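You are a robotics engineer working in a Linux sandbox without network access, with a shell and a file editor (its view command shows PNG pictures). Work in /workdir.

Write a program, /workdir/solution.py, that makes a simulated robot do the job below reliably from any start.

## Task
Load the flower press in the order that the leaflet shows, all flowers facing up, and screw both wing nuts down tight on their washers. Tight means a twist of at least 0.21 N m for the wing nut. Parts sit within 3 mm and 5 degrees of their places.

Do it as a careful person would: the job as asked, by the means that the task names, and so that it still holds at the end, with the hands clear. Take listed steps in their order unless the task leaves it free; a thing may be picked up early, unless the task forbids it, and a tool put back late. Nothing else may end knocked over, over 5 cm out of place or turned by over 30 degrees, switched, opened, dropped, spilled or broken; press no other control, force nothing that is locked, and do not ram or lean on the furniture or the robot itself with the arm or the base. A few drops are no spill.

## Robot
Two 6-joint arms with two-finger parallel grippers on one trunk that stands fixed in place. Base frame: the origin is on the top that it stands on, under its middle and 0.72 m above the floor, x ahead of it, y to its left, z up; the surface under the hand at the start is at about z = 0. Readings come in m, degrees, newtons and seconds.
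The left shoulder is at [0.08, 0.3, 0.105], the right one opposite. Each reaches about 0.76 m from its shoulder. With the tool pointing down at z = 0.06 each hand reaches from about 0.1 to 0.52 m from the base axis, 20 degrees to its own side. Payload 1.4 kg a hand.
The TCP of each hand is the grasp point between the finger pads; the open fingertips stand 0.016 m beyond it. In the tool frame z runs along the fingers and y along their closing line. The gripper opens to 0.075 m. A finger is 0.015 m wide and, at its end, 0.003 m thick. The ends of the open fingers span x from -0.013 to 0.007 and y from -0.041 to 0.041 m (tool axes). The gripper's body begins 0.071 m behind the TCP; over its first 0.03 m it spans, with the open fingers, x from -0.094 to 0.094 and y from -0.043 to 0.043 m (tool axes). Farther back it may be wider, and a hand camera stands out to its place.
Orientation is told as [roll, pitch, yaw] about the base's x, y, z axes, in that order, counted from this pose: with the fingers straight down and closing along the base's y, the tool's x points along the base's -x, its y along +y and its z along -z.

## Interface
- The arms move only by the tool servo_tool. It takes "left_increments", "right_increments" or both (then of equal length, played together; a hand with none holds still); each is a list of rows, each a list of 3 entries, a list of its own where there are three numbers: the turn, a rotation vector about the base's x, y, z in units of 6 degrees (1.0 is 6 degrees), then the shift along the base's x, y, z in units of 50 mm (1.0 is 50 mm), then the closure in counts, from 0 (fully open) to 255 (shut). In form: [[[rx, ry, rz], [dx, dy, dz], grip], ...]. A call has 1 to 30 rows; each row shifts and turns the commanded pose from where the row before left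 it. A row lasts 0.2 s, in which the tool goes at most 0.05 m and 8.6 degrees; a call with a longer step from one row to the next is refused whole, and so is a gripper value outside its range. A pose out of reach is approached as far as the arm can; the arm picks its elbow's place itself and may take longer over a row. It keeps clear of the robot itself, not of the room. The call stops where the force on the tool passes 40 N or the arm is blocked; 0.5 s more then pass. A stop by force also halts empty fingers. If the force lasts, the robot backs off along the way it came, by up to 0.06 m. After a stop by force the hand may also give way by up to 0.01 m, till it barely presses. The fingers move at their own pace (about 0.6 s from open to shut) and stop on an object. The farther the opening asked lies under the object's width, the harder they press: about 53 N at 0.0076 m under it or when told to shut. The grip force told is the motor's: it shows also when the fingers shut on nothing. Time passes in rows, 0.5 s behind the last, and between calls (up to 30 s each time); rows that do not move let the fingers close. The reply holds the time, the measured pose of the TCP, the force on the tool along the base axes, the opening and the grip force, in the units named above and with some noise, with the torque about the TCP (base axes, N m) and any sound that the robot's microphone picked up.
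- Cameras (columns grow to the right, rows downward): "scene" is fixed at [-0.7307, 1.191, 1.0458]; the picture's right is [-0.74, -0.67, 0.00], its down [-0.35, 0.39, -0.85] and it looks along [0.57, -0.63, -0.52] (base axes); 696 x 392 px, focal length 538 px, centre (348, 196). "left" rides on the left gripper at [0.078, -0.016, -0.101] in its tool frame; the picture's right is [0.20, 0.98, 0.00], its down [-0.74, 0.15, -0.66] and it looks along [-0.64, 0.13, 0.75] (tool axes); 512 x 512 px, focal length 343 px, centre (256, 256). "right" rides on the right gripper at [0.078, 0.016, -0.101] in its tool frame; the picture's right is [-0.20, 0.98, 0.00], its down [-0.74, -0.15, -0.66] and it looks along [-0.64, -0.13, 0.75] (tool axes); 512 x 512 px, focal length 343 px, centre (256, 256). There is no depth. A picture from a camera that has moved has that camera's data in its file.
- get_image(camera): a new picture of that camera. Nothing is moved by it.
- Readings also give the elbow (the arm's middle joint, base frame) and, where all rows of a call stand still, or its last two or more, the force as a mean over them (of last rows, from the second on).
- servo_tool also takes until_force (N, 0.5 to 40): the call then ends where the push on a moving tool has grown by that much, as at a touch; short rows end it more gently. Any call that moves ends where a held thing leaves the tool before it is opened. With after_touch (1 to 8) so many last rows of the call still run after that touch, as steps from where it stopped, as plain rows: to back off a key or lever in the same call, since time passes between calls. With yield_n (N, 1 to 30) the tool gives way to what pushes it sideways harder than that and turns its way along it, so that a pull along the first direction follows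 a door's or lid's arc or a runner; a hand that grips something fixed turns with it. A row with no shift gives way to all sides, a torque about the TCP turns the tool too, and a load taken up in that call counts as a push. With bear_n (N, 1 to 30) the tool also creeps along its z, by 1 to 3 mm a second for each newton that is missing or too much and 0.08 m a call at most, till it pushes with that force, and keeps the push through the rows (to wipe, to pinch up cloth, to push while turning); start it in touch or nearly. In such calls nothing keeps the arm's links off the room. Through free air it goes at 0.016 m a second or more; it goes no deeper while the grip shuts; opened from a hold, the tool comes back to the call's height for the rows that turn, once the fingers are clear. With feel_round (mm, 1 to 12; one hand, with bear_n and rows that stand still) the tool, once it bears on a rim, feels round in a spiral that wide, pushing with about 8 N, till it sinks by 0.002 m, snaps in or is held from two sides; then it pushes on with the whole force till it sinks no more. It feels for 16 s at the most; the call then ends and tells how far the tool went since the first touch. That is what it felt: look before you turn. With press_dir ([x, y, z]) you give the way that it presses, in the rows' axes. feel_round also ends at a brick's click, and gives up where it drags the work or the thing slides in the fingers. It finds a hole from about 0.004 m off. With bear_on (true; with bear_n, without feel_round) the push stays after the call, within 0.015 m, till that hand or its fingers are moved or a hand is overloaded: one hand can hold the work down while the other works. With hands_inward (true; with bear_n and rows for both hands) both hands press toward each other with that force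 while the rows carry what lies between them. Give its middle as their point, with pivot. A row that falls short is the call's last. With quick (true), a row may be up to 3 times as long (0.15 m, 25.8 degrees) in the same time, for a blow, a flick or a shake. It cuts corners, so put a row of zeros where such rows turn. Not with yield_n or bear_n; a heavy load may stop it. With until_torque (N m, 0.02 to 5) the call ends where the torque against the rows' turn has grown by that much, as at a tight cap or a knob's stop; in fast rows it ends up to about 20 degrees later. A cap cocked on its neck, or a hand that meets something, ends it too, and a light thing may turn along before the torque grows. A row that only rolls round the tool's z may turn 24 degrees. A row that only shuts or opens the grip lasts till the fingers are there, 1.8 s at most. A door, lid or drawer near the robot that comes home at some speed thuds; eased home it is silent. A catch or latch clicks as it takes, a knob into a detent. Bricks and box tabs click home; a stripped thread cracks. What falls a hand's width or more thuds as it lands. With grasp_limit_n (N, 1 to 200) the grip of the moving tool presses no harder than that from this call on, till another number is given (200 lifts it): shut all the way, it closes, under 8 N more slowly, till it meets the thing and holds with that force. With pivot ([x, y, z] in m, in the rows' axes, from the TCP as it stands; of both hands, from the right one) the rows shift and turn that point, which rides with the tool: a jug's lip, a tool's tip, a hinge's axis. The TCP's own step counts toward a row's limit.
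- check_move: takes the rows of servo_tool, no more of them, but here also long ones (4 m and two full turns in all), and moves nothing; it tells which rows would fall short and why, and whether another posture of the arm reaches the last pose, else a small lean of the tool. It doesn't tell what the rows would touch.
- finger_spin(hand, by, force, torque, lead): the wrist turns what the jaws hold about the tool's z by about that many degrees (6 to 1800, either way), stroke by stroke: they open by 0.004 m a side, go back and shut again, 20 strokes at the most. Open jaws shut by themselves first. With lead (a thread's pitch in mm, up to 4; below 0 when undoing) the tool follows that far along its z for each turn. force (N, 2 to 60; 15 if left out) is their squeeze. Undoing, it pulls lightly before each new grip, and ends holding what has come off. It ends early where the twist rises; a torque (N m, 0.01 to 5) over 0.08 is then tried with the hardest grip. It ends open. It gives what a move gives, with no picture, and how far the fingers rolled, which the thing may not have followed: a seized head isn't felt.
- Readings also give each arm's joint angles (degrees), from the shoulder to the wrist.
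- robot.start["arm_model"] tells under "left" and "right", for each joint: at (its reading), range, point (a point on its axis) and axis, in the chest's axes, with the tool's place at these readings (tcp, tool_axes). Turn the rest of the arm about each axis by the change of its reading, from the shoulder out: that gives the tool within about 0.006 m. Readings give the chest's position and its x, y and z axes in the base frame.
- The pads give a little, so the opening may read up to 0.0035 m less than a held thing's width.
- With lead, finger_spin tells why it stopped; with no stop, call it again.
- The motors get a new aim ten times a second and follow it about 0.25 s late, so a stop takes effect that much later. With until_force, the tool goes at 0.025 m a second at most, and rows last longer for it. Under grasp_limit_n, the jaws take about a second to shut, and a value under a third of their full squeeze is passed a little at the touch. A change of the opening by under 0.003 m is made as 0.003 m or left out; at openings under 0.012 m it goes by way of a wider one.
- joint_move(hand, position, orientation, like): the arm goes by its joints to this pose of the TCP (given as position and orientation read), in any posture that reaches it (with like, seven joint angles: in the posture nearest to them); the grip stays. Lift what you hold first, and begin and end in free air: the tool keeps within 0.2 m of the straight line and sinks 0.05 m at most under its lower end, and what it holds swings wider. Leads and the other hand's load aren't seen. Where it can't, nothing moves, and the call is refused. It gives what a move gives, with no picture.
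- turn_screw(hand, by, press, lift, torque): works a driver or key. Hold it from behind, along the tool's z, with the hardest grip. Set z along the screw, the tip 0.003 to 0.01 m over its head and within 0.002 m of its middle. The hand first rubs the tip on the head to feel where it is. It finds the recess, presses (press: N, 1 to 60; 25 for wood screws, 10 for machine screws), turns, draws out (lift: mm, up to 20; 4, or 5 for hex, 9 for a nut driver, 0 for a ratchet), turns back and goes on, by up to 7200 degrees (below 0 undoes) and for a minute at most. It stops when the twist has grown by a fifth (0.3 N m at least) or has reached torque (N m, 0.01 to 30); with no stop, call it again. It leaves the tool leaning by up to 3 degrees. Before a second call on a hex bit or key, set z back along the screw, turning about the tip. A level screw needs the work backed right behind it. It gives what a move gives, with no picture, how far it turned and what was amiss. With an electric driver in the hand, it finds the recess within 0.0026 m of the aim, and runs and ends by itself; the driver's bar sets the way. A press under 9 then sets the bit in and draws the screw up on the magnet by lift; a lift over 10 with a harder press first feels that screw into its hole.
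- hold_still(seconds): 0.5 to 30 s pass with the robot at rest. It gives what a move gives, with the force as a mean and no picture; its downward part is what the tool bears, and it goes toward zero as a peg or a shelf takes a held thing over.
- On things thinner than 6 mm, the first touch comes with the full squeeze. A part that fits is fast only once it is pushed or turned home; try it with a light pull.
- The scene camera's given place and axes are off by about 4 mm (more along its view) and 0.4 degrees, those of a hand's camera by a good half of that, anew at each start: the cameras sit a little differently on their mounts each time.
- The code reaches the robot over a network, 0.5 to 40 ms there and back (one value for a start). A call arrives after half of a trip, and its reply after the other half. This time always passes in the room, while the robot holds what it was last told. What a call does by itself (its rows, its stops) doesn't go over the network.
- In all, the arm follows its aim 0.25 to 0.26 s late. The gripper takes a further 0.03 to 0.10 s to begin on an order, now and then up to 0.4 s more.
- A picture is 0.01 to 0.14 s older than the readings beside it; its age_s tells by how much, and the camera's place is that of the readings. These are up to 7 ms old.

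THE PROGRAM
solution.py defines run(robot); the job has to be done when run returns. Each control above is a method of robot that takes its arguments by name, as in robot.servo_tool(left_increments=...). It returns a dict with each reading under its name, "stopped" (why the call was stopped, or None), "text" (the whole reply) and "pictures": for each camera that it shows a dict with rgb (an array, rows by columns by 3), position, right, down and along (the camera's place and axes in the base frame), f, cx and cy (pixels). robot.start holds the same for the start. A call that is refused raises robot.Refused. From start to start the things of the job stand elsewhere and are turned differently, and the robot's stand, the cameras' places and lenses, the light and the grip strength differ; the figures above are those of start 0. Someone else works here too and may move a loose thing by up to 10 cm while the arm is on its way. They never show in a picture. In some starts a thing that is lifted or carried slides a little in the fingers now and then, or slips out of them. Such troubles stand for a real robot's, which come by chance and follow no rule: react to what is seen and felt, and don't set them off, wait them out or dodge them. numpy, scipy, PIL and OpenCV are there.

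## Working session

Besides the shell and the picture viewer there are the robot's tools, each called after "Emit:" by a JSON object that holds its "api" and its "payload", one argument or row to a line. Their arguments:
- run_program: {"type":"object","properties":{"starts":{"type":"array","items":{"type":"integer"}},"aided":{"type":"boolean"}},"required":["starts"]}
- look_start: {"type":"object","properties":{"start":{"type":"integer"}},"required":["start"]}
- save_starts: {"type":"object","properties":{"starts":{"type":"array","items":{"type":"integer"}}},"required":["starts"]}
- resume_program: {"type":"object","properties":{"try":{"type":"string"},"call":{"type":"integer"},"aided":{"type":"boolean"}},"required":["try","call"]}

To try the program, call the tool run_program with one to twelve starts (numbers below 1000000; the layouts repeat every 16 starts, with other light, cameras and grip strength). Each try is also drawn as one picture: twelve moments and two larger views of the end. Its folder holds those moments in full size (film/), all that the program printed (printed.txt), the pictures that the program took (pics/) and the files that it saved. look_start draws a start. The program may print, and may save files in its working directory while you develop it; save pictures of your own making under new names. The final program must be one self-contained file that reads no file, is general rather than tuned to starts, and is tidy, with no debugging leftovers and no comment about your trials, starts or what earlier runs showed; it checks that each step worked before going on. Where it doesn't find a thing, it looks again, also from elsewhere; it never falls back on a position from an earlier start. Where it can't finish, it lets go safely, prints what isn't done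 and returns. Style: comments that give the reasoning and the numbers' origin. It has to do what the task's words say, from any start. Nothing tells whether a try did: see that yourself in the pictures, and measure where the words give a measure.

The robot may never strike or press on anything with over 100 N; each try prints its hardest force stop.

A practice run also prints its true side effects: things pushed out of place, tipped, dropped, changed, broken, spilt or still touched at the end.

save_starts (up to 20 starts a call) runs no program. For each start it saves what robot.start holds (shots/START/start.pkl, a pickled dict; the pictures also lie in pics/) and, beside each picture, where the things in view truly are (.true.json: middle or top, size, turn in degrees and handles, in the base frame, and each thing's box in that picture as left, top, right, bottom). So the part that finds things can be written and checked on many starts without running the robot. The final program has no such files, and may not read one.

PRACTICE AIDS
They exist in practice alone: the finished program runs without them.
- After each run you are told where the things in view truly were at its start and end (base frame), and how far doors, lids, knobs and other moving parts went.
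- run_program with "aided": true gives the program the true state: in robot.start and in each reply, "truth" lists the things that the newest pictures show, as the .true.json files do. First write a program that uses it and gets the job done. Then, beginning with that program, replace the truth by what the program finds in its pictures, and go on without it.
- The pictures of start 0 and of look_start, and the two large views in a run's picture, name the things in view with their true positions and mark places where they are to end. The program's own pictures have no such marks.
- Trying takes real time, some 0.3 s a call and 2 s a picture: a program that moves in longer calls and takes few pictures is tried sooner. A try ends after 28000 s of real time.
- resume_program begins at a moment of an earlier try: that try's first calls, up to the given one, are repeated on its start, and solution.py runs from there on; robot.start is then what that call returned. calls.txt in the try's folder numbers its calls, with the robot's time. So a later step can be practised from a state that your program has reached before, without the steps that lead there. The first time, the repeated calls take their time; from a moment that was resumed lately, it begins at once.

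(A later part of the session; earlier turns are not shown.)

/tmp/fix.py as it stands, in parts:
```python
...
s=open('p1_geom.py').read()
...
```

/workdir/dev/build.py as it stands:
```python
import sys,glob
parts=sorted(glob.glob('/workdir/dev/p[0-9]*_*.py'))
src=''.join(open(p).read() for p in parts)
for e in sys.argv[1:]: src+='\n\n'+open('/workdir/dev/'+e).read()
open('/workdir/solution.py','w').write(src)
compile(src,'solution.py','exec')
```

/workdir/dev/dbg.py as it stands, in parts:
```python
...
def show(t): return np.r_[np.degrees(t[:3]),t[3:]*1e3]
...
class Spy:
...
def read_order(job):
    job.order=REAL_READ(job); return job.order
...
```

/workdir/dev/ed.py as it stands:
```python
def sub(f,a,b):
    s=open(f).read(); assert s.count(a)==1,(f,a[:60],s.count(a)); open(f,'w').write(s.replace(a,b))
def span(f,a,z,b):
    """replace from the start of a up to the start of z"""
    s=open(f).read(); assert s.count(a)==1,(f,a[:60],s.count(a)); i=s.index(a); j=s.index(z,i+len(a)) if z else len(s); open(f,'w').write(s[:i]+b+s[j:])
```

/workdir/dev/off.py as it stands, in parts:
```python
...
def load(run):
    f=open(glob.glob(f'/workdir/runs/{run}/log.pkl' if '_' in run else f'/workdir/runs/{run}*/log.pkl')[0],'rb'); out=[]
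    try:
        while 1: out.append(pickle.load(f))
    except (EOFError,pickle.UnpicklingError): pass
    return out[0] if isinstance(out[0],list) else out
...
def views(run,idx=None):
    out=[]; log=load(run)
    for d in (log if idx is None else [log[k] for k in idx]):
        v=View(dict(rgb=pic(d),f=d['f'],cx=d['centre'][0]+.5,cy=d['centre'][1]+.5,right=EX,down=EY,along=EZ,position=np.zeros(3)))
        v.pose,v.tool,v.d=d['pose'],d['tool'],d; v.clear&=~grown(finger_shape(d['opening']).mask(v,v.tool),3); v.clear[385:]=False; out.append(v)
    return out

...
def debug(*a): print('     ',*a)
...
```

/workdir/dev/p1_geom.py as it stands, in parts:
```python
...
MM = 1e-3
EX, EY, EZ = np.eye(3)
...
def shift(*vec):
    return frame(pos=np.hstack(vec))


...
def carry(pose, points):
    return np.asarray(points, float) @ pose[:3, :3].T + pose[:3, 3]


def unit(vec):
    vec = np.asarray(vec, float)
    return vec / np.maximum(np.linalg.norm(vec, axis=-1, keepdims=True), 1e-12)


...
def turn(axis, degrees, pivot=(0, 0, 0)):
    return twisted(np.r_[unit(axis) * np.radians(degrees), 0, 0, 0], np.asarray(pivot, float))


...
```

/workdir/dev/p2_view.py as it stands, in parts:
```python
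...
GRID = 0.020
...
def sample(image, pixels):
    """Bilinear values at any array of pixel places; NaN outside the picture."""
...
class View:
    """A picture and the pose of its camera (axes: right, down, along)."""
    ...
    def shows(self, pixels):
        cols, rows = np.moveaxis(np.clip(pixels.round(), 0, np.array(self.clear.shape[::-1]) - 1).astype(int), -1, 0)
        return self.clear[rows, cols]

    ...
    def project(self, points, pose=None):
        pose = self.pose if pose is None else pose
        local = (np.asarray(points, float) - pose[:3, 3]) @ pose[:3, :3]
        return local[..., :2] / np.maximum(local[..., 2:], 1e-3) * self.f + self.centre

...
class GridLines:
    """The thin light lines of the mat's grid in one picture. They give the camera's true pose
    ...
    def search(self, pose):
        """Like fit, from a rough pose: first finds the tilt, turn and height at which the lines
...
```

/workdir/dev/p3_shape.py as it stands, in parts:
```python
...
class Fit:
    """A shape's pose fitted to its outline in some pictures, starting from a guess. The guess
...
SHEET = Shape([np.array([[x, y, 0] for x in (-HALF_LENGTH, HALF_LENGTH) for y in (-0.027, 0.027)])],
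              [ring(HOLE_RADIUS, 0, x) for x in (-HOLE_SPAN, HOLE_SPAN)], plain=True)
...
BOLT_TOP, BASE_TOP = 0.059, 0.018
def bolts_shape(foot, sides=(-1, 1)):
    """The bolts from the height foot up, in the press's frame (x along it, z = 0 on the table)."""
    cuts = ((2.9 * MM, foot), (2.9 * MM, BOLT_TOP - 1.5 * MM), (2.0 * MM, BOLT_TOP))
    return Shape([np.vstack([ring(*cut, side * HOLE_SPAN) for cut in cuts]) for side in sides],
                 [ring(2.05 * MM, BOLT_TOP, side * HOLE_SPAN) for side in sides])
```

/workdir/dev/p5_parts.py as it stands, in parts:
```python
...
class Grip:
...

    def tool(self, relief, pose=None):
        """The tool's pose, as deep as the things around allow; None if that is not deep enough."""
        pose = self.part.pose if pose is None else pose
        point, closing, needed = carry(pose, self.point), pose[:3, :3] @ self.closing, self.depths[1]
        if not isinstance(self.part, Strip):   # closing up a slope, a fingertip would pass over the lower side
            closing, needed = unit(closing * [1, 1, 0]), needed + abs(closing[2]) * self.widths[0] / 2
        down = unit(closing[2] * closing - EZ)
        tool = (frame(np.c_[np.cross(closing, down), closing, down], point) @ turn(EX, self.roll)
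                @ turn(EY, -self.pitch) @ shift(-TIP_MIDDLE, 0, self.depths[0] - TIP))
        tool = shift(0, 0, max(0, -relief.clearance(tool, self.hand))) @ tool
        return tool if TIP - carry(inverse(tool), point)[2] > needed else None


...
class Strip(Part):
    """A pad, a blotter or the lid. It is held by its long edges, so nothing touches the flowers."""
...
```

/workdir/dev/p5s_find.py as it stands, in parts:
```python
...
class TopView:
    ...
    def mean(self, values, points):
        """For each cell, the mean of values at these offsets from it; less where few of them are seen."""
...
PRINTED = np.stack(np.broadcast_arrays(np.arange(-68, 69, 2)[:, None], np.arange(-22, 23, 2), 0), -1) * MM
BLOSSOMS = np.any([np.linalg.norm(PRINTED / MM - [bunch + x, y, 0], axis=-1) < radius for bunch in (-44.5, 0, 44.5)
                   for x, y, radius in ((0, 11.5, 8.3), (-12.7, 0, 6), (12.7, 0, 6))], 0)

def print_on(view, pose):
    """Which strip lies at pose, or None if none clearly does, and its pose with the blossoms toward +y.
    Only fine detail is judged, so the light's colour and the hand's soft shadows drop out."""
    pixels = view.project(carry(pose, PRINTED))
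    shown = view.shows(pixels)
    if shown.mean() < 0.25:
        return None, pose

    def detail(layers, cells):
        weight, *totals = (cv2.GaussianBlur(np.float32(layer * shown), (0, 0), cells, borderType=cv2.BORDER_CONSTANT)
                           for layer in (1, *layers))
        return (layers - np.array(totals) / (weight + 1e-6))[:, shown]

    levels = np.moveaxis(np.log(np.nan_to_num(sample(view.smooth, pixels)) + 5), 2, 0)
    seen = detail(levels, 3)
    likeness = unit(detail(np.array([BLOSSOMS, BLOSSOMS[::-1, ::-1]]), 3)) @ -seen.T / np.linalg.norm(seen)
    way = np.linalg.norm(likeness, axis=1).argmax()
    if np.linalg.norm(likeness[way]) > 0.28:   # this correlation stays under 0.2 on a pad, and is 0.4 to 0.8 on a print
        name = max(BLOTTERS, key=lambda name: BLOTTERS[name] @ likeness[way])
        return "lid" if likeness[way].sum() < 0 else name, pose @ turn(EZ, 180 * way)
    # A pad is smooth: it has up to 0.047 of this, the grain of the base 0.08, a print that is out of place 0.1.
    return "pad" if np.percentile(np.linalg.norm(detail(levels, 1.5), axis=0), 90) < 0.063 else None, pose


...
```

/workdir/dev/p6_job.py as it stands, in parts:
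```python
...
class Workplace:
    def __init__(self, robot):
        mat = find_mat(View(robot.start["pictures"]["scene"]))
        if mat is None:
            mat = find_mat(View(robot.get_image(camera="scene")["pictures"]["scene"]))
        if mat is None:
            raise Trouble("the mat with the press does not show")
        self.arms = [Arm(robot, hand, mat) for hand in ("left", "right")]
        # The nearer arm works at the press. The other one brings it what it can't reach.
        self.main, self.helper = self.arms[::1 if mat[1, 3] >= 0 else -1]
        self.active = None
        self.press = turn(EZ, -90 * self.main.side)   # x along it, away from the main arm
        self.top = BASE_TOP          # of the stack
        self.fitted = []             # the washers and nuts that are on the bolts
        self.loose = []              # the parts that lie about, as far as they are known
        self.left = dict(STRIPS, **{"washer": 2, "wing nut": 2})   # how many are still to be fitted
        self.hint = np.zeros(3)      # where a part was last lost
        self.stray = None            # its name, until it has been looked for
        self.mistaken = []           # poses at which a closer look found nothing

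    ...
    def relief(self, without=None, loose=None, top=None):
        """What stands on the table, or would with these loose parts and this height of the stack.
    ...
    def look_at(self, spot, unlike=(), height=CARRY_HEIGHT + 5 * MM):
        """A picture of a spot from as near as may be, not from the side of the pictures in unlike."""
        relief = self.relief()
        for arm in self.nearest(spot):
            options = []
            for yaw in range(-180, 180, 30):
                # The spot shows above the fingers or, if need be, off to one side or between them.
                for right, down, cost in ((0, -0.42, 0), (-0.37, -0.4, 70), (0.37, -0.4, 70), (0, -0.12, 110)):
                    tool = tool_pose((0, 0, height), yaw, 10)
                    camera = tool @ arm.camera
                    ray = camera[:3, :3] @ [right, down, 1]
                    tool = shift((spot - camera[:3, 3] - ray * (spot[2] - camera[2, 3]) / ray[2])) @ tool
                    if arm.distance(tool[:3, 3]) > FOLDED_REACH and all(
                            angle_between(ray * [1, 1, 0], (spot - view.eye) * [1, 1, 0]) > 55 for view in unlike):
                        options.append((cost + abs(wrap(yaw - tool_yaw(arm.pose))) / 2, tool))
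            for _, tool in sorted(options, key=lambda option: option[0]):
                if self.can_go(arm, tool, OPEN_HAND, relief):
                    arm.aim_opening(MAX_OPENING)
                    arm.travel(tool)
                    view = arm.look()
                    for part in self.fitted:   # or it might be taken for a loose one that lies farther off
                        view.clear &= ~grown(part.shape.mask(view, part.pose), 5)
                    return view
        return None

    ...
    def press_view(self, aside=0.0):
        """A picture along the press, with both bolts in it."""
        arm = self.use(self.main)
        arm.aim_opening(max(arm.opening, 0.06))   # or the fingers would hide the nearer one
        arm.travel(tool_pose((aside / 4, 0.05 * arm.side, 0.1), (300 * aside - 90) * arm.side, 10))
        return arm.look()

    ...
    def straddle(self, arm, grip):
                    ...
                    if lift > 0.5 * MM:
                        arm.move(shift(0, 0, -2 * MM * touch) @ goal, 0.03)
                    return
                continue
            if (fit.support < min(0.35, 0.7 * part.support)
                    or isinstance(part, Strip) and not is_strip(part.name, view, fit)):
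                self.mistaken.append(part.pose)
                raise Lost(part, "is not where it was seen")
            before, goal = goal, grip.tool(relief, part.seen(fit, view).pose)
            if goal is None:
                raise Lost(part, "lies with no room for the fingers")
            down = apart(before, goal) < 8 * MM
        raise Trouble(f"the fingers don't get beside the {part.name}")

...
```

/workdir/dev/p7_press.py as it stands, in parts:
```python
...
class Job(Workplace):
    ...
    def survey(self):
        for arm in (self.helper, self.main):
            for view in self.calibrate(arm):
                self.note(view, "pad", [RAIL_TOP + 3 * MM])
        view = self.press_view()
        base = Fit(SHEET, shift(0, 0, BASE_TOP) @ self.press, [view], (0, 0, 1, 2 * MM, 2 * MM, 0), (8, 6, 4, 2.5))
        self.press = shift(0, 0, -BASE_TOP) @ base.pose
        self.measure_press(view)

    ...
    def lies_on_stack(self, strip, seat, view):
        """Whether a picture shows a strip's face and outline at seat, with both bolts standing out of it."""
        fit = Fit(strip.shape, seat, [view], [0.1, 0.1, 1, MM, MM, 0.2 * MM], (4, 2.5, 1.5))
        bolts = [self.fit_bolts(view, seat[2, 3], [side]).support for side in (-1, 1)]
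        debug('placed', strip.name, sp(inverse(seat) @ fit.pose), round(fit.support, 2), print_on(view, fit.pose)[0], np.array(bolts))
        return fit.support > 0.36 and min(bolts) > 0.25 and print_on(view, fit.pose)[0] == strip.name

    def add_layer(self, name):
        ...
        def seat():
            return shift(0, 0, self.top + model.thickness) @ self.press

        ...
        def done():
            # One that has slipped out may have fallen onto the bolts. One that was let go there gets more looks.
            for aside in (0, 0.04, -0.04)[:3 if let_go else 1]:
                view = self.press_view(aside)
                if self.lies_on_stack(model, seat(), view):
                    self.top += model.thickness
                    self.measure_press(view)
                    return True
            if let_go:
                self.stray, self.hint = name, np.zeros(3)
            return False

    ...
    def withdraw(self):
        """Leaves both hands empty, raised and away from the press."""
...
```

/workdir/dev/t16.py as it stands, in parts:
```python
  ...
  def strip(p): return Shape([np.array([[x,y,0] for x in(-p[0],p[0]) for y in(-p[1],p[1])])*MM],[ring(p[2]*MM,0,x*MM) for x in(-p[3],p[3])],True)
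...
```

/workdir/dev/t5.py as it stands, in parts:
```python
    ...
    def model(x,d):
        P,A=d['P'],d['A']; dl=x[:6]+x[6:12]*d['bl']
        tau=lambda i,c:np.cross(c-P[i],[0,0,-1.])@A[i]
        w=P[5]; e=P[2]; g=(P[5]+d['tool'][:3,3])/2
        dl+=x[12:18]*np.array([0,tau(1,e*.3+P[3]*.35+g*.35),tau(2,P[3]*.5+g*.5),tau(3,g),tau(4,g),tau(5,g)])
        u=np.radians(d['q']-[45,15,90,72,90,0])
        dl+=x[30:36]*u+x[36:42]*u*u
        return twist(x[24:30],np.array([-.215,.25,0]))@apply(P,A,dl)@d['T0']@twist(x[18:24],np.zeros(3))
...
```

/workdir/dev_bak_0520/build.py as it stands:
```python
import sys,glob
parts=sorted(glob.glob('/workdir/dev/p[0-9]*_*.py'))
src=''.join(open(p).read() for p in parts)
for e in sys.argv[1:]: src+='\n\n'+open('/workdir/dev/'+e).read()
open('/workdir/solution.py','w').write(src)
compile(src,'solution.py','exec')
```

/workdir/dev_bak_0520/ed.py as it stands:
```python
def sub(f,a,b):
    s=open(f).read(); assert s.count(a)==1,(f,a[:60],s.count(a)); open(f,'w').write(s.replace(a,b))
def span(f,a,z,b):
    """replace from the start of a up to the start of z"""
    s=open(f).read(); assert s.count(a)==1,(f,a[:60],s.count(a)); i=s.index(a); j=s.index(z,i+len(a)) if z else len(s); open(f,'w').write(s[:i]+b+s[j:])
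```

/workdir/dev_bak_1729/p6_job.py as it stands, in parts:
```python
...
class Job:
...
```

View /tmp/s.png

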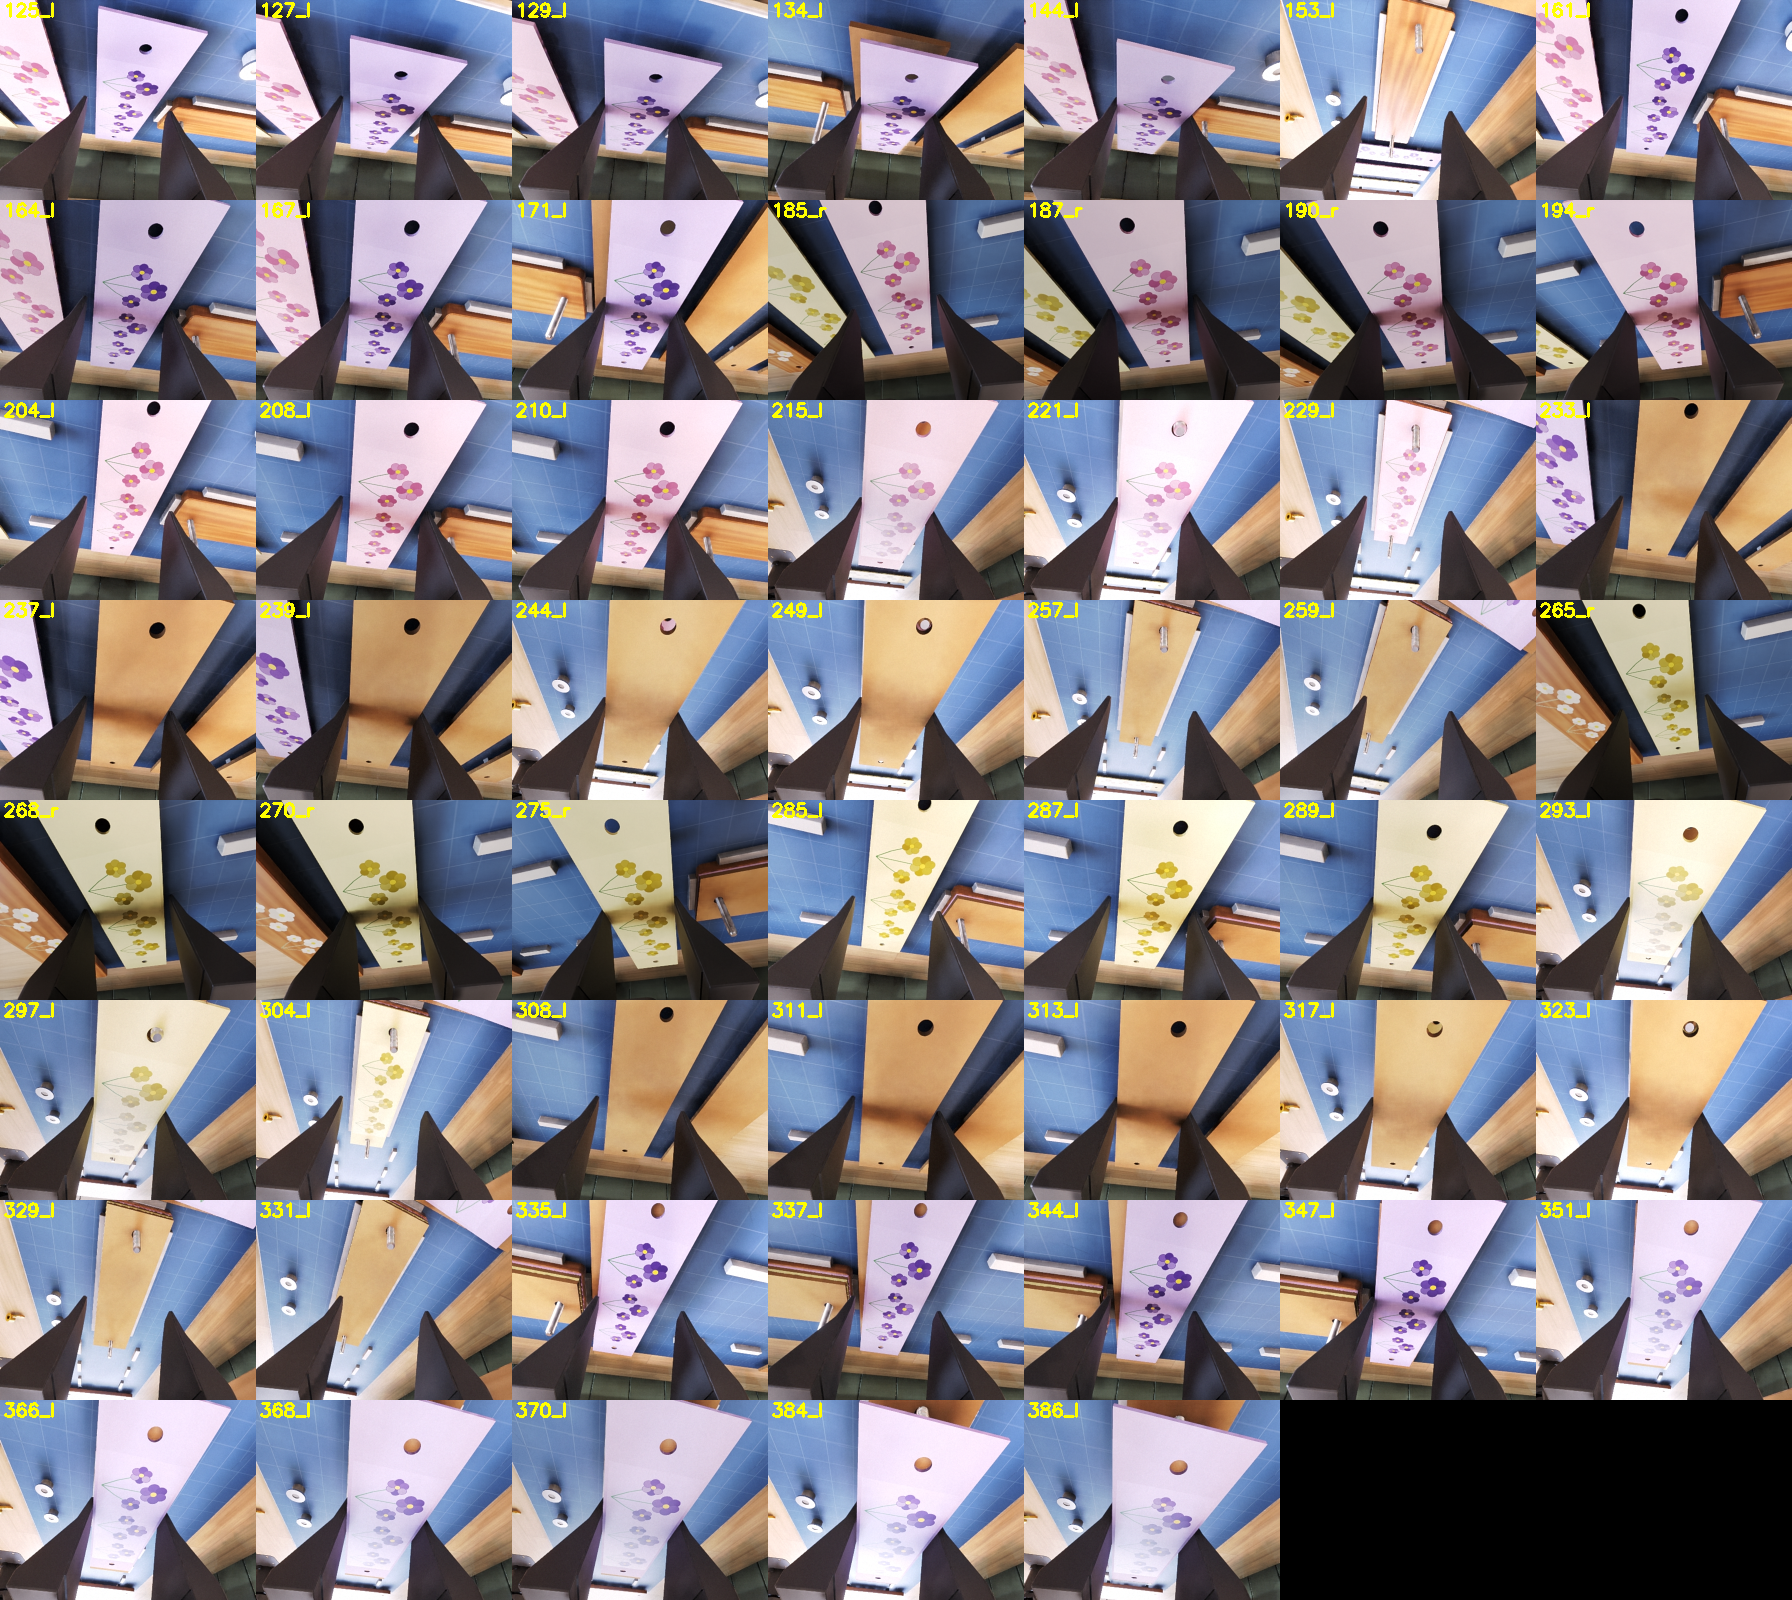

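```bash
cd /workdir/runs/048_start200; ls pics | grep png | sed -n '18,36p' | tr '\n' ' '; python3 - <<'E'
import cv2,numpy as np
ims=[cv2.imread('pics/%s_left.png'%n)[:400] for n in ('108','112','117','153','257')]
ims=[cv2.resize(i,(400,312),interpolation=cv2.INTER_AREA) for i in ims]
cv2.imwrite('/tmp/s.png',np.hstack(ims))
E
cd /workdir/runs; cat /workdir/dev/off.py | head -50; grep -h "placed" 04[16]_*/debug.txt | grep "placed pad" | awk '{print}' | cut -c1-130 | awk 'NR%6==0' | head -14
```

```text
056_left.png 059_left.png 063_left.png 069_left.png 072_left.png 078_left.png 083_left.png 086_left.png 089_left.png 092_left.png 098_left.png 104_left.png 108_left.png 112_left.png 117_left.png 125_left.png 127_left.png 129_left.png 134_left.png import sys,pickle,glob,json
import numpy as np
exec(''.join(open(p).read() for p in sorted(glob.glob('/workdir/dev/p[0-9]*_*.py'))))
np.set_printoptions(linewidth=200,suppress=True,precision=2)
class Fake:
    def __init__(s,n): s.start=pickle.load(open(f'/workdir/shots/{n}/start.pkl','rb'))
def arms(n=0,mat=None):
    r=Fake(n); mat=shift(.275,.05,0) if mat is None else mat
    return Arm(r,'left',mat),Arm(r,'right',mat)
def load(run):
    f=open(glob.glob(f'/workdir/runs/{run}/log.pkl' if '_' in run else f'/workdir/runs/{run}*/log.pkl')[0],'rb'); out=[]
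    try:
        while 1: out.append(pickle.load(f))
    except (EOFError,pickle.UnpicklingError): pass
    return out[0] if isinstance(out[0],list) else out
def pic(d): return d['rgb'] if d['rgb'].ndim==3 else cv2.imdecode(d['rgb'],1)
def views(run,idx=None):
    out=[]; log=load(run)
    for d in (log if idx is None else [log[k] for k in idx]):
        v=View(dict(rgb=pic(d),f=d['f'],cx=d['centre'][0]+.5,cy=d['centre'][1]+.5,right=EX,down=EY,along=EZ,position=np.zeros(3)))
        v.pose,v.tool,v.d=d['pose'],d['tool'],d; v.clear&=~grown(finger_shape(d['opening']).mask(v,v.tool),3); v.clear[385:]=False; out.append(v)
    return out

def draw(v,items,scale=2,box=None):
    im=cv2.resize(v.rgb.astype(np.uint8)[...,::-1].copy(),None,fx=scale,fy=scale,interpolation=cv2.INTER_CUBIC)
    for shape,pose in items:
        _,px,n=shape.outline(v,pose)
        for p,m,ok in zip(px,n,v.shows(px)):
            q=(p+.5)*scale-.5; cv2.circle(im,tuple(np.round(q*16).astype(int).tolist()),12,(0,255,0) if ok else (0,0,255),-1,cv2.LINE_AA,4)
    if box is not None: x0,y0,x1,y1=(np.array(box)*scale).astype(int); im=im[max(y0,0):y1,max(x0,0):x1]
    return im
def sheet(ims,cols):
    h=max(i.shape[0] for i in ims); w=max(i.shape[1] for i in ims); rows=(len(ims)+cols-1)//cols
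    S=np.zeros((rows*h,cols*w,3),np.uint8)
    for k,im in enumerate(ims): S[k//cols*h:k//cols*h+im.shape[0],k%cols*w:k%cols*w+im.shape[1]]=im
    cv2.imwrite('/tmp/s.png',S)
def show(t): return np.r_[np.degrees(t[:3]),t[3:]*1e3]
def sp(T): return show(twist_between(np.eye(4),T))
def debug(*a): print('     ',*a)
def loadall(p):
    f=open(p,'rb'); out=[]
    try:
        while 1: out.append(pickle.load(f))
    except (EOFError,pickle.UnpicklingError): pass
    return out
def scatter(pts,xr,yr,size=(250,220)):
    im=np.full((size[1],size[0],3),255,np.uint8); f=lambda x,y:(int((x-xr[0])/(xr[1]-xr[0])*size[0]),int((yr[1]-y)/(yr[1]-yr[0])*size[1]))
    cv2.line(im,f(xr[0],0),f(xr[1],0),(180,)*3); cv2.line(im,f(0,yr[0]),f(0,yr[1]),(180,)*3)
    for y in(-.5,.5): cv2.line(im,f(xr[0],y),f(xr[1],y),(230,)*3)
    for x,y,c in pts: cv2.circle(im,f(x,y),2,cv2.cvtColor(np.uint8([[[c*47%180,255,200]]]),cv2.COLOR_HSV2BGR)[0,0].tolist(),-1)
[37 #143] placed pad [ 0.   -0.01 -0.71 -0.23 -1.14  0.08] 0.54 pad [0.53 0.36]
[64 #264] placed pad [ 0.01  0.05 -0.22 -0.67 -0.77  0.02] 0.59 pad [0.56 0.68]
[52 #204] placed pad [ 0.01 -0.01 -0.29 -0.11  0.42  0.12] 0.51 pad [0.49 0.44]
[81 #341] placed pad [-0.01  0.03 -0.1  -0.7  -1.16 -0.16] 0.5 pad [0.46 0.5 ]
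[37 #142] placed pad [ 0.01  0.01 -0.15  0.54  0.06  0.09] 0.65 pad [0.57 0.42]
[60 #243] placed pad [ 0.01 -0.02 -0.25 -0.57 -0.46 -0.08] 0.42 yellow [0.7  0.73]
[68 #281] placed pad [ 0.01  0.08  0.17 -0.31 -0.99 -0.01] 0.58 pad [0.5  0.53]
[25 #88] placed pad [ 0.01  0.05  0.01  0.23 -0.34  0.05] 0.66 pad [0.59 0.54]
[64 #250] placed pad [ 0.01  0.07  0.2  -1.31 -0.62 -0.04] 0.69 pad [0.66 0.54]
[96 #413] placed pad [ 0.01  0.05  0.09 -0.48  0.4   0.01] 0.68 pad [0.55 0.66]
[28 #100] placed pad [ 0.   -0.06  0.08  0.27  0.52  0.16] 0.53 pad [0.47 0.43]
```

View /tmp/s.png

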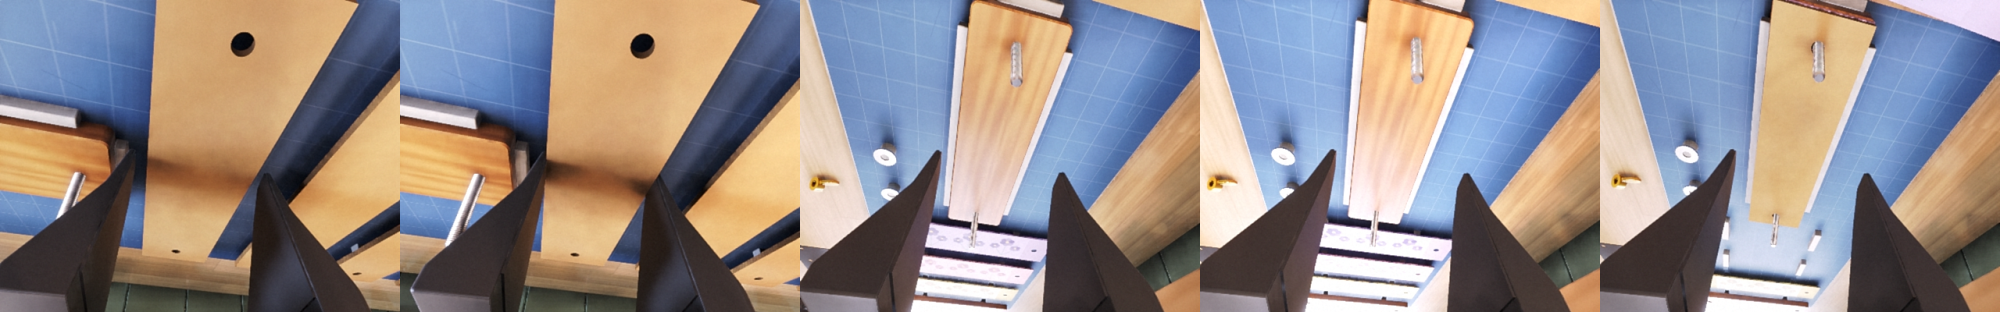

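```bash
cd /workdir/dev; cat > t50.py <<'E'
exec(open('off.py').read())
import os,re
def pattern(view,pose,cells=2):
    pixels=view.project(carry(pose,PRINTED)); shown=view.shows(pixels)
    levels=np.moveaxis(np.log(np.nan_to_num(sample(view.smooth,pixels))+5),2,0)
    w,*t=(cv2.GaussianBlur(np.float32(l*shown),(0,0),cells,borderType=cv2.BORDER_CONSTANT) for l in (1,*levels))
    return ((levels-np.array(t)/(w+1e-6))*shown).ravel()
for run in sorted(glob.glob('/workdir/runs/04[16]_*')):
    r=os.path.basename(run); L=open(run+'/debug.txt').read().splitlines()
    ev=[]
    for l in L:
        m=re.match(r'\[(\d+) #\d+\] (press|placed|DONE)(.*)',l)
        if m: ev.append((int(m[1]),m[2],m[3]))
        if 'DONE lid' in l or 'DONE laying the lid' in l: break
    log=load(r); first=ev[0][0]
    idx=sorted({e[0] for e in ev}); V=dict(zip(idx,views(r,idx)))
    top=BASE_TOP; ref=V[first]; out=[]; layer=0
    for k,(n,kind,rest) in enumerate(ev):
        if kind!='placed': continue
        name=rest.split()[0]; ok=k+1<len(ev) and ev[k+1][1]=='press'
        pose=shift(0,0,top)@turn(EZ,-90)
        c=[float(unit(pattern(ref,pose,s))@unit(pattern(V[n],pose,s))) for s in (2,)]
        out.append('%s%d%s %.2f'%(name[:2],layer,'+' if ok else '-',c[0]))
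        if ok: top+=Strip(name if name in('pad','lid') else 'x').thickness; ref=V[n]; layer+=1
    print(r[-3:],' '.join(out))
E
python3 t50.py
```

```text
162 pa0+ 0.42 pi1+ 0.18 pa2+ 0.16 ye3+ 0.15 pa4+ 0.12 pu5+ 0.15 pa6+ 0.08 li7+ -0.04
163 pa0+ 0.38 pi1+ 0.13 pa2+ 0.05 ye3+ 0.13 pa4+ 0.11 pu5+ 0.12 pa6+ 0.04 li7+ -0.06
164 pa0+ 0.50 pi1+ 0.12 pa2+ 0.11 ye3+ 0.15 pa4+ 0.15 pu5+ 0.10 pa6+ 0.12 li7- 0.75 li7- 0.74 li7- 0.70 li7+ -0.02
165 pa0+ 0.44 pi1+ 0.12 pa2+ 0.08 ye3+ 0.14 pa4+ 0.17 pu5+ 0.16 pa6+ 0.10 li7+ -0.03
168 pa0+ 0.49 pi1+ 0.13 pa2+ 0.07 ye3+ 0.15 pa4+ 0.09 pu5+ 0.11 pa6+ 0.05 li7- 0.67 li7+ -0.04
171 pa0+ 0.28 pi1+ 0.04 pa2+ 0.11 ye3+ 0.13 pa4+ 0.14 pu5+ 0.12 pa6+ 0.10 li7+ -0.03
172 pa0+ 0.52 pi1+ 0.05 pa2+ 0.09 ye3+ 0.09 pa4+ 0.10 pu5+ 0.09 pa6+ 0.08 li7+ 0.02
173 pa0+ 0.40 pi1+ 0.12 pa2+ 0.06 ye3+ 0.09 pa4+ 0.11 pu5+ 0.11 pa6+ 0.11 li7+ -0.06
174 pa0+ 0.37 pi1+ 0.18 pa2+ 0.14 ye3+ 0.16 pa4- 0.99 pa4- 0.99 pa4+ 0.11 pu5+ 0.13 pa6+ 0.06 li7+ -0.04
175 pa0+ 0.39 pi1+ 0.17 pa2+ 0.14 ye3+ 0.15 pa4+ 0.14 pu5+ 0.16 pa6+ 0.10 li7+ -0.01
176 pa0- 0.94 pa0+ 0.21 pi1+ 0.09 pa2+ 0.17 ye3- 0.82 ye3- 0.81 ye3- 0.14 ye3- 0.05 ye3- 0.09 ye3+ 0.11 pa4+ 0.13 pu5- 0.74 pu5+ 0.12 pa6+ 0.10 li7+ 0.01
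177 pa0+ 0.40 pi1+ 0.17 pa2+ 0.11 ye3- 0.10 ye3- 0.77 ye3- 0.81 ye3- 0.69 ye3- 0.73 ye3+ 0.12 pa4+ 0.11 pu5+ 0.09 pa6+ 0.04 li7- 0.80 li7+ -0.02
182 pa0+ 0.38 pi1+ 0.15 pa2+ 0.06 ye3- 0.67 ye3+ 0.15 pa4+ 0.13 pu5+ 0.09 pa6- 0.99 pa6+ 0.08 li7- 0.66 li7+ -0.07
183 pa0+ 0.36 pi1+ 0.16 pa2+ 0.07 ye3+ 0.15 pa4+ 0.14 pu5- 0.75 pu5+ 0.12 pa6+ 0.08 li7+ -0.04
185 pa0+ 0.42 pi1- 0.10 pi1- 0.12 pi1+ 0.12 pa2+ 0.07 ye3- 0.11 ye3+ 0.10 pa4+ 0.12 pu5+ 0.13 pa6- 0.99 pa6+ 0.07 li7- 0.59 li7- 0.03 li7+ -0.04
186 pa0+ 0.50 pi1+ 0.17 pa2+ 0.13 ye3+ 0.15 pa4+ 0.14 pu5+ 0.16 pa6+ 0.12 li7+ -0.04
```

```bash
cd /workdir/dev; sed -i 's/carry(pose,PRINTED))/carry(pose,PRINTED[13:-13]))/' t50.py; python3 t50.py | tr ' ' '\n' | awk '/^pa[0-9][+-]$/{k=$0; getline; a[k]=a[k]" "$0} END{for(k in a) print k, a[k]}' | sort; cat > t51.py <<'E'
exec(open('t50.py').read().split('for run in')[0])
def pv(n):
    d=json.load(open(f'/workdir/runs/048_start200/pics/{n}_left.json')); d['rgb']=cv2.imread(f'/workdir/runs/048_start200/pics/{n}_left.png')[...,::-1]
    if 'f' not in d: print(d.keys())
    v=View(d); v.pose=shift(-.275,-.05,0)@v.told; v.clear[300:]=False
    g=GridLines(v); p=g.search(v.pose)[0]
    best=None
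    for dx in(-1,0,1):
        for dy in (-1,0,1):
            v.pose=shift(dx*GRID,dy*GRID,0)@p
            s=Fit(bolts_shape(.035),turn(EZ,-90),[v],[0,0,.5,.0015,.0015,0]).support
            if best is None or s>best[0]: best=(s,v.pose)
    v.pose=best[1]; return v
V={n:pv(n) for n in ('072','117','153','229','257','259','304','329','331')}
P=lambda z: shift(0,0,z)@turn(EZ,-90)
for n,v in V.items(): print(n,np.round(v.eye*1e3),round(float(unit(pattern(V['072'],P(.018)))@unit(pattern(v,P(.018)))),2))
for n,z in (('117',.022),('153',.022),('257',.024),('259',.024),('329',.030),('331',.030)):
    v=V[n]; f=Fit(SHEET,P(z),[v],[.1,.1,1,MM,MM,.2*MM],(4,2.5,1.5)); print(n,round(f.support,2),print_on(v,f.pose)[0])
E
python3 t51.py
```

```text
pa0+  0.17 0.11 0.15 0.22 0.19 0.14 0.19 0.08 0.21 0.23 0.26 0.15 0.15 0.16 0.18 0.23
pa0-  0.94
pa2+  0.05 0.04 0.12 0.07 0.07 0.14 0.11 0.07 0.10 0.09 0.12 0.07 0.07 0.12 0.06 0.10
pa4+  0.13 0.10 0.16 0.15 0.05 0.18 0.17 0.09 0.12 0.11 0.16 0.09 0.11 0.16 0.09 0.17
pa4-  1.00 1.00
pa6+  0.07 0.01 0.08 0.07 0.01 0.05 0.03 0.11 0.02 0.09 0.09 0.02 0.06 0.04 0.03 0.11
pa6-  0.99 0.99
072 [-183.    6.  190.] 1.0
117 [-17. 145. 183.] 0.33
153 [-18. 143. 180.] 0.33
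229 [-15. 144. 184.] -0.03
257 [-18. 143. 184.] 0.06
259 [-27. 139. 183.] 0.1
304 [-16. 144. 184.] -0.05
329 [-17. 144. 185.] 0.06
331 [-25. 137. 185.] 0.08
117 0.51 pad
153 0.51 pad
257 0.58 pad
259 0.51 None
329 0.58 pad
331 0.49 None
```

```bash
cd /workdir/dev; ls ../runs/048_start200/pics/*.png | sed -n '14,21p' | xargs -n1 basename | tr '\n' ' '; for n in 056 059 063; do python3 -c "
import json;print(json.load(open('../runs/048_start200/pics/${n}_left.json'))['position'])"; done; sed -i "s/'072'/'059'/g; s/,'229','257','259','304','329','331')}/,'257')}/; /^for n,z/,\$d" t51.py; python3 t51.py
```

```text
042_left.png 046_left.png 049_left.png 053_left.png 056_left.png 059_left.png 063_left.png 069_left.png [0.1635, 0.4985, 0.1849]
[0.2696, 0.1782, 0.1876]
[0.1785, 0.305, 0.3749]
059 [-15. 144. 184.] 1.0
117 [-17. 145. 183.] 0.93
153 [-18. 143. 180.] 0.93
257 [-18. 143. 184.] 0.14
```

```bash
cd /workdir/dev; cat > /tmp/fix.py <<'E'
from ed import *
span('p5s_find.py','def print_on(view, pose):','    way = np.linalg.norm(likeness','''def face_of(view, pose, points=PRINTED):
    """The logarithms of the colours at these points of a strip's face, and which of them show."""
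    pixels = view.project(carry(pose, points))
    return np.moveaxis(np.log(np.nan_to_num(sample(view.smooth, pixels)) + 5), 2, 0), view.shows(pixels)


def detail(layers, shown, cells):
    """What is left of each layer at the points shown once its mean over some cells is taken off.
    In such fine detail, the light's colour and the hand's soft shadows drop out."""
    weight, *totals = (cv2.GaussianBlur(np.float32(layer * shown), (0, 0), cells, borderType=cv2.BORDER_CONSTANT)
                       for layer in (1, *layers))
    return (layers - np.array(totals) / (weight + 1e-6))[:, shown]


def same_face(one, other, pose):
    """Whether two pictures show the same face at pose, judged between the bolts. Its grain or print then
    correlates by 0.9 or more, even under glare; with a new layer on it, by less than 0.3."""
    faces = [face_of(view, pose, PRINTED[13:-13]) for view in (one, other)]
    first, second = (unit(detail(levels, faces[0][1] & faces[1][1], 2).ravel()) for levels, _ in faces)
    return first @ second > 0.55


def print_on(view, pose):
    """Which strip lies at pose, or None if none clearly does, and its pose with the blossoms toward +y."""
    levels, shown = face_of(view, pose)
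    if shown.mean() < 0.25:
        return None, pose
    seen = detail(levels, shown, 3)
    likeness = unit(detail(np.array([BLOSSOMS, BLOSSOMS[::-1, ::-1]]), shown, 3)) @ -seen.T / np.linalg.norm(seen)
''')
sub('p5s_find.py','''    # A pad is smooth: it has up to 0.047 of this, the grain of the base 0.08, a print that is out of place 0.1.
    return "pad" if np.percentile(np.linalg.norm(detail(levels, 1.5), axis=0), 90) < 0.063 else None, pose
''','''    # A pad is smooth: it has up to 0.047 of this, a print that is out of place 0.1.
    return "pad" if np.percentile(np.linalg.norm(detail(levels, shown, 1.5), axis=0), 90) < 0.063 else None, pose
''')
sub('p6_job.py','''        self.fitted = []  ''','''        self.stack_view = None       # the picture in which it was last found right
        self.fitted = []  ''')
sub('p7_press.py','''        view = self.press_view()
        base =''','''        view = self.stack_view = self.press_view()
        base =''')
sub('p7_press.py','''        """Whether a picture shows a strip's face and outline at seat, with both bolts standing out of it."""
''','''        """Whether a picture shows a strip's face and outline at seat, with both bolts standing out of it.
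        Under glare the base's wood looks as smooth as a pad, so the top must also differ from what it was."""
        if same_face(view, self.stack_view, shift(0, 0, self.top) @ self.press):
            debug('placed', strip.name, 'same face')
            return False
''')
sub('p7_press.py','''            # One that has slipped out may have fallen onto the bolts. One that was let go there gets more looks.
            for aside in (0, 0.04, -0.04)[:3 if let_go else 1]:
                view = self.press_view(aside)
                if self.lies_on_stack(model, seat(), view):
                    self.top += model.thickness
''','''            # One that has slipped out can have fallen onto both bolts only from right above them.
            if not let_go and np.linalg.norm((self.hint - seat()[:3, 3])[:2]) > 0.03:
                return False
            for aside in (0, 0.04, -0.04)[:3 if let_go else 2]:
                view = self.press_view(aside)
                if self.lies_on_stack(model, seat(), view):
                    self.top, self.stack_view = self.top + model.thickness, view
''')
E
PYTHONPATH=. python3 /tmp/fix.py; grep -B12 -A12 "no room for" ../runs/046_start185/debug.txt | cut -c1-175
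```

```text
[189 #826] study 2 [(119, 0.56), (118, 0.56), (119, 0.55)] [-146.    116.37    8.64] -118
[189 #826] studied 118 -2 0.6605943915878373
[189 #837] grip left wing nut False -5 0 -129 [-151.06  117.07   17.87] 32 0.002
[189 #838] move to [ 91.58 -86.71 -54.39 -85.    35.    16.3 ]
[190 #842] hover wing nut [  69.89 -112.77  -67.85 -145.74  117.05    9.33] 0.61 [-1.45  0.11  1.25  0.26  0.68  0.02] [ 0.21  0.32 -0.05 -1.13  0.59  0.92] [ 1.5 -1.4  2.7]
[191 #845] down wing nut [  69.32 -113.53  -67.7  -145.93  116.66    9.29] 0.58 [-0.35 -0.16 -0.62 -0.19 -0.39 -0.04] [ 0.37  0.28 -0.01 -0.82  0.19 -0.57] [ 0.2  1.5 -0.1]
[191 #848] closed 0.0107 52.8 [-3.5  2.9  0.2]
[193 #863] study 2 [(100, 0.59), (100, 0.59), (101, 0.58)] [-83.64  35.4   13.02] -89
[193 #863] studied 100 -11 -0.062277821203280195
[193 #864] grip left wing nut True -20 0 -179 [-99.44  35.52  22.6 ] 19 0.002
[193 #865] upright at 15 -19 [-0.74 37.07]
[194 #868] hover wing nut [ 86.01 -70.45 -73.19 -83.66  35.29  12.9 ] 0.57 [ 0.94 -0.14  0.06 -0.02 -0.1  -0.05] [ 0.31  0.53  0.13 -0.77  0.76  0.03] [1.5 0.7 2.4]
[194 #868] RECOVER the wing nut lies with no room for the fingers
[194 #870] checkpoint r870 870
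[195 #873] on bolt 53.8 108 [0.18] expected False 0.0 [ 0.02 -0.02]
[196 #876] note wing nut [ 83.76 -76.66 -69.43 -83.77  34.37  15.43] 0.63 212 0 False
[196 #876] note wing nut [ 82.44 -75.44 -70.73 -83.68  34.39  14.92] 0.63 213 1 False
[198 #882] study 2 [(100, 0.53), (110, 0.54), (101, 0.54)] [-84.13  35.18  15.  ] -88
[198 #882] studied 110 -12 0.6603722597218441
[198 #883] grip left wing nut True -30 0 -178 [-100.75   35.57   22.01] 27 0.002
[198 #884] upright at 15 -18 [-0.74 37.07]
[199 #887] hover wing nut [ 91.64 -77.78 -68.33 -83.99  35.29  15.7 ] 0.49 [-0.77  0.92 -0.22  0.14  0.11  0.04] [ 0.52  0.41 -0.19 -0.46  1.78 -0.66] [0.9 0.5 3.7]
[200 #891] down wing nut [ 91.39 -77.09 -68.65 -83.93  35.34  15.67] 0.41 [ 0.12  0.6   0.29  0.07  0.05 -0.03] [-0.17  0.11  0.35  0.07 -0.54  0.22] [0.9 4.6 0.2]
[200 #893] closed 0.0308 53.2 [-1.7  0.6  4.8]
[201 #894] gripped [-0.47  2.01 -0.69  0.53 -0.13 -0.64] 0.42 [-68.05 -84.77  55.99   9.41   0.04  15.12]
```

```bash
cd /workdir/dev; cat > /tmp/fix.py <<'E'
from ed import *
sub('p5_parts.py','''    def tool(self, relief, pose=None):
        """The tool's pose, as deep as the things around allow; None if that is not deep enough."""
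''','''    def tool(self, relief, pose=None, short=0.0):
        """The tool's pose, as deep as the things around allow; None if that is too shallow by more than short."""
''')
sub('p5_parts.py','point)[2] > needed else None','point)[2] > needed - short else None')
sub('p6_job.py','''            before, goal = goal, grip.tool(relief, part.seen(fit, view).pose)
''','''            # Two fits of the same part differ by up to 0.7 mm, which must not rule out the grip that was chosen.
            before, goal = goal, grip.tool(relief, part.seen(fit, view).pose, 0.7 * MM)
''')
E
PYTHONPATH=. python3 /tmp/fix.py; cd ../runs; grep -B7 "neither" 046_start182/debug.txt | cut -c1-170; grep -E "study|studied|grip .* wing|move to|upright|DONE (scr|put)" 046_start182/debug.txt | sed -n '3,32p' | cut -c1-140; for r in 041_start172 041_start175; do grep -B3 "neither" $r/debug.txt | cut -c1-170; done
```

```text
[18 #59] note wing nut [114.27  35.55  20.11 -68.68  75.6   14.88] 0.69 159 1 False
[19 #64] note wing nut [ 117.58   -5.19   -2.21 -178.48  -54.74   10.  ] 0.7 178 0 False
[19 #64] note wing nut [115.18  30.94  19.3  -68.11  75.53  15.21] 0.65 62 1 False
[21 #71] study 2 [(118, 0.6), (119, 0.61), (118, 0.6)] [-69.35  75.1   15.24] 35
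[21 #71] studied 119 2 0.3496322648769111
[21 #72] grip left wing nut False 0 0 35 [-66.02  72.1   24.18] 36 0.002
[21 #74] grip right wing nut False 0 0 35 [-66.02  72.1   24.18] 11 0.002
[21 #74] RECOVER the wing nut lies where neither hand gets at it
[21 #72] grip left wing nut False 0 0 35 [-66.02  72.1   24.18] 36 0.002
[21 #74] grip right wing nut False 0 0 35 [-66.02  72.1   24.18] 11 0.002
[42 #161] move to [   0.    0.    0.    0. -230.   18.]
[89 #361] move to [   0.    0.    0.    0. -148.   26.]
[94 #382] move to [   0.    0.    0.    0. -148.   26.]
[113 #457] DONE putting a washer on 551.7
[119 #481] DONE putting a washer on 578.5
[122 #492] study 2 [(122, 0.54), (122, 0.53), (119, 0.53)] [-177.91  -55.66    9.89] -6
[122 #492] studied 122 1 0.4114959528419993
[122 #493] grip right wing nut False -20 0 -6 [-173.7   -60.37   17.69] 34 0.002
[122 #499] grip left wing nut True -15 0 -96 [-179.16  -69.04   16.71] 14 0.002
[122 #501] move to [116.75 -38.92 -19.63 -85.   105.    17.3 ]
[127 #525] study 2 [(118, 0.62), (117, 0.65), (118, 0.62), (117, 0.65)] [-69.03  75.68  14.95] 34
[127 #525] studied 117 0 -0.16445980209708366
[127 #526] grip left wing nut False 0 0 -146 [-67.27  71.48  23.53] 34 0.002
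[127 #527] move to [  41.26 -133.81  -82.47  -85.   -140.     15.78]
[131 #550] study 2 [(119, 0.56), (119, 0.56), (120, 0.55)] [ -85.63 -139.3    15.1 ] -154
[131 #550] studied 119 0 0.2761358486671247
[131 #551] grip right wing nut True -30 0 -244 [ -92.55 -125.11   22.01] 16 0.002
[131 #552] upright at 25 90 [ -0.42 -37.06]
[136 #579] study 2 [(2, 0.42), (2, 0.42)] [  0.92 -36.84  49.03] 3
[137 #582] study 3 [(1, 0.41), (1, 0.41), (1, 0.41)] [  0.97 -36.86  49.19] 2
[137 #582] studied 0 0 0.8054404029954193
[137 #583] grip right wing nut True 0 0 -268 [  0.93 -35.96  71.  ] 15 0.002
[166 #767] DONE screwing a wing nut on 1028.1
[170 #782] study 2 [(119, 0.76), (119, 0.76), (119, 0.76)] [-86.5  108.48  14.9 ] -29
[170 #782] studied 119 0 0.33597304428444225
[170 #783] grip left wing nut True -30 0 -119 [-94.07  94.55  22.01] 24 0.002
[170 #784] upright at 25 -90 [-0.43 36.93]
[177 #814] study 2 [(118, 0.59), (118, 0.6), (117, 0.59)] [-1.12 38.36 59.19] 8
[17 #59] studied 116 2 -0.4149925253581158
[17 #60] grip left wing nut False 0 0 -93 [-54.55  13.87  23.73] 32 0.002
[17 #62] grip right wing nut False 35 0 87 [-54.78   9.2   22.56] 24 0.002
[17 #62] RECOVER the wing nut lies where neither hand gets at it
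[21 #72] studied 122 2 0.10843958172831666
[21 #73] grip left wing nut True 0 0 -43 [-71.41  50.03  22.3 ] 38 0.002
[21 #76] grip right wing nut True 0 0 -43 [-71.41  50.03  22.3 ] 12 0.002
[21 #76] RECOVER the wing nut lies where neither hand gets at it
```

```bash
cd /workdir/dev; cat > /tmp/fix.py <<'E'
from ed import *
sub('p6_job.py','''        relief = self.relief()
        if isinstance(part, Strip):
            way =''','''        relief = self.relief(without=None if isinstance(part, Strip) else part)   # a strip is to change its rack
        if isinstance(part, Strip):
            way =''')
E
PYTHONPATH=. python3 /tmp/fix.py; cat > e21.py <<'E'
def run(robot):
    robot=Spy(robot); job=Job(robot)
    job.main,job.helper=job.helper,job.main; job.press=turn(EZ,-90*job.main.side)
    try:
        job.survey(); order=job.read_order(); print(order)
        for name in order: job.add_layer(name); print('laid',name)
    except Trouble as e: print('TROUBLE',e)
    job.withdraw()
E
python3 build.py dbg.py e21.py
```

```text
(no output)
```

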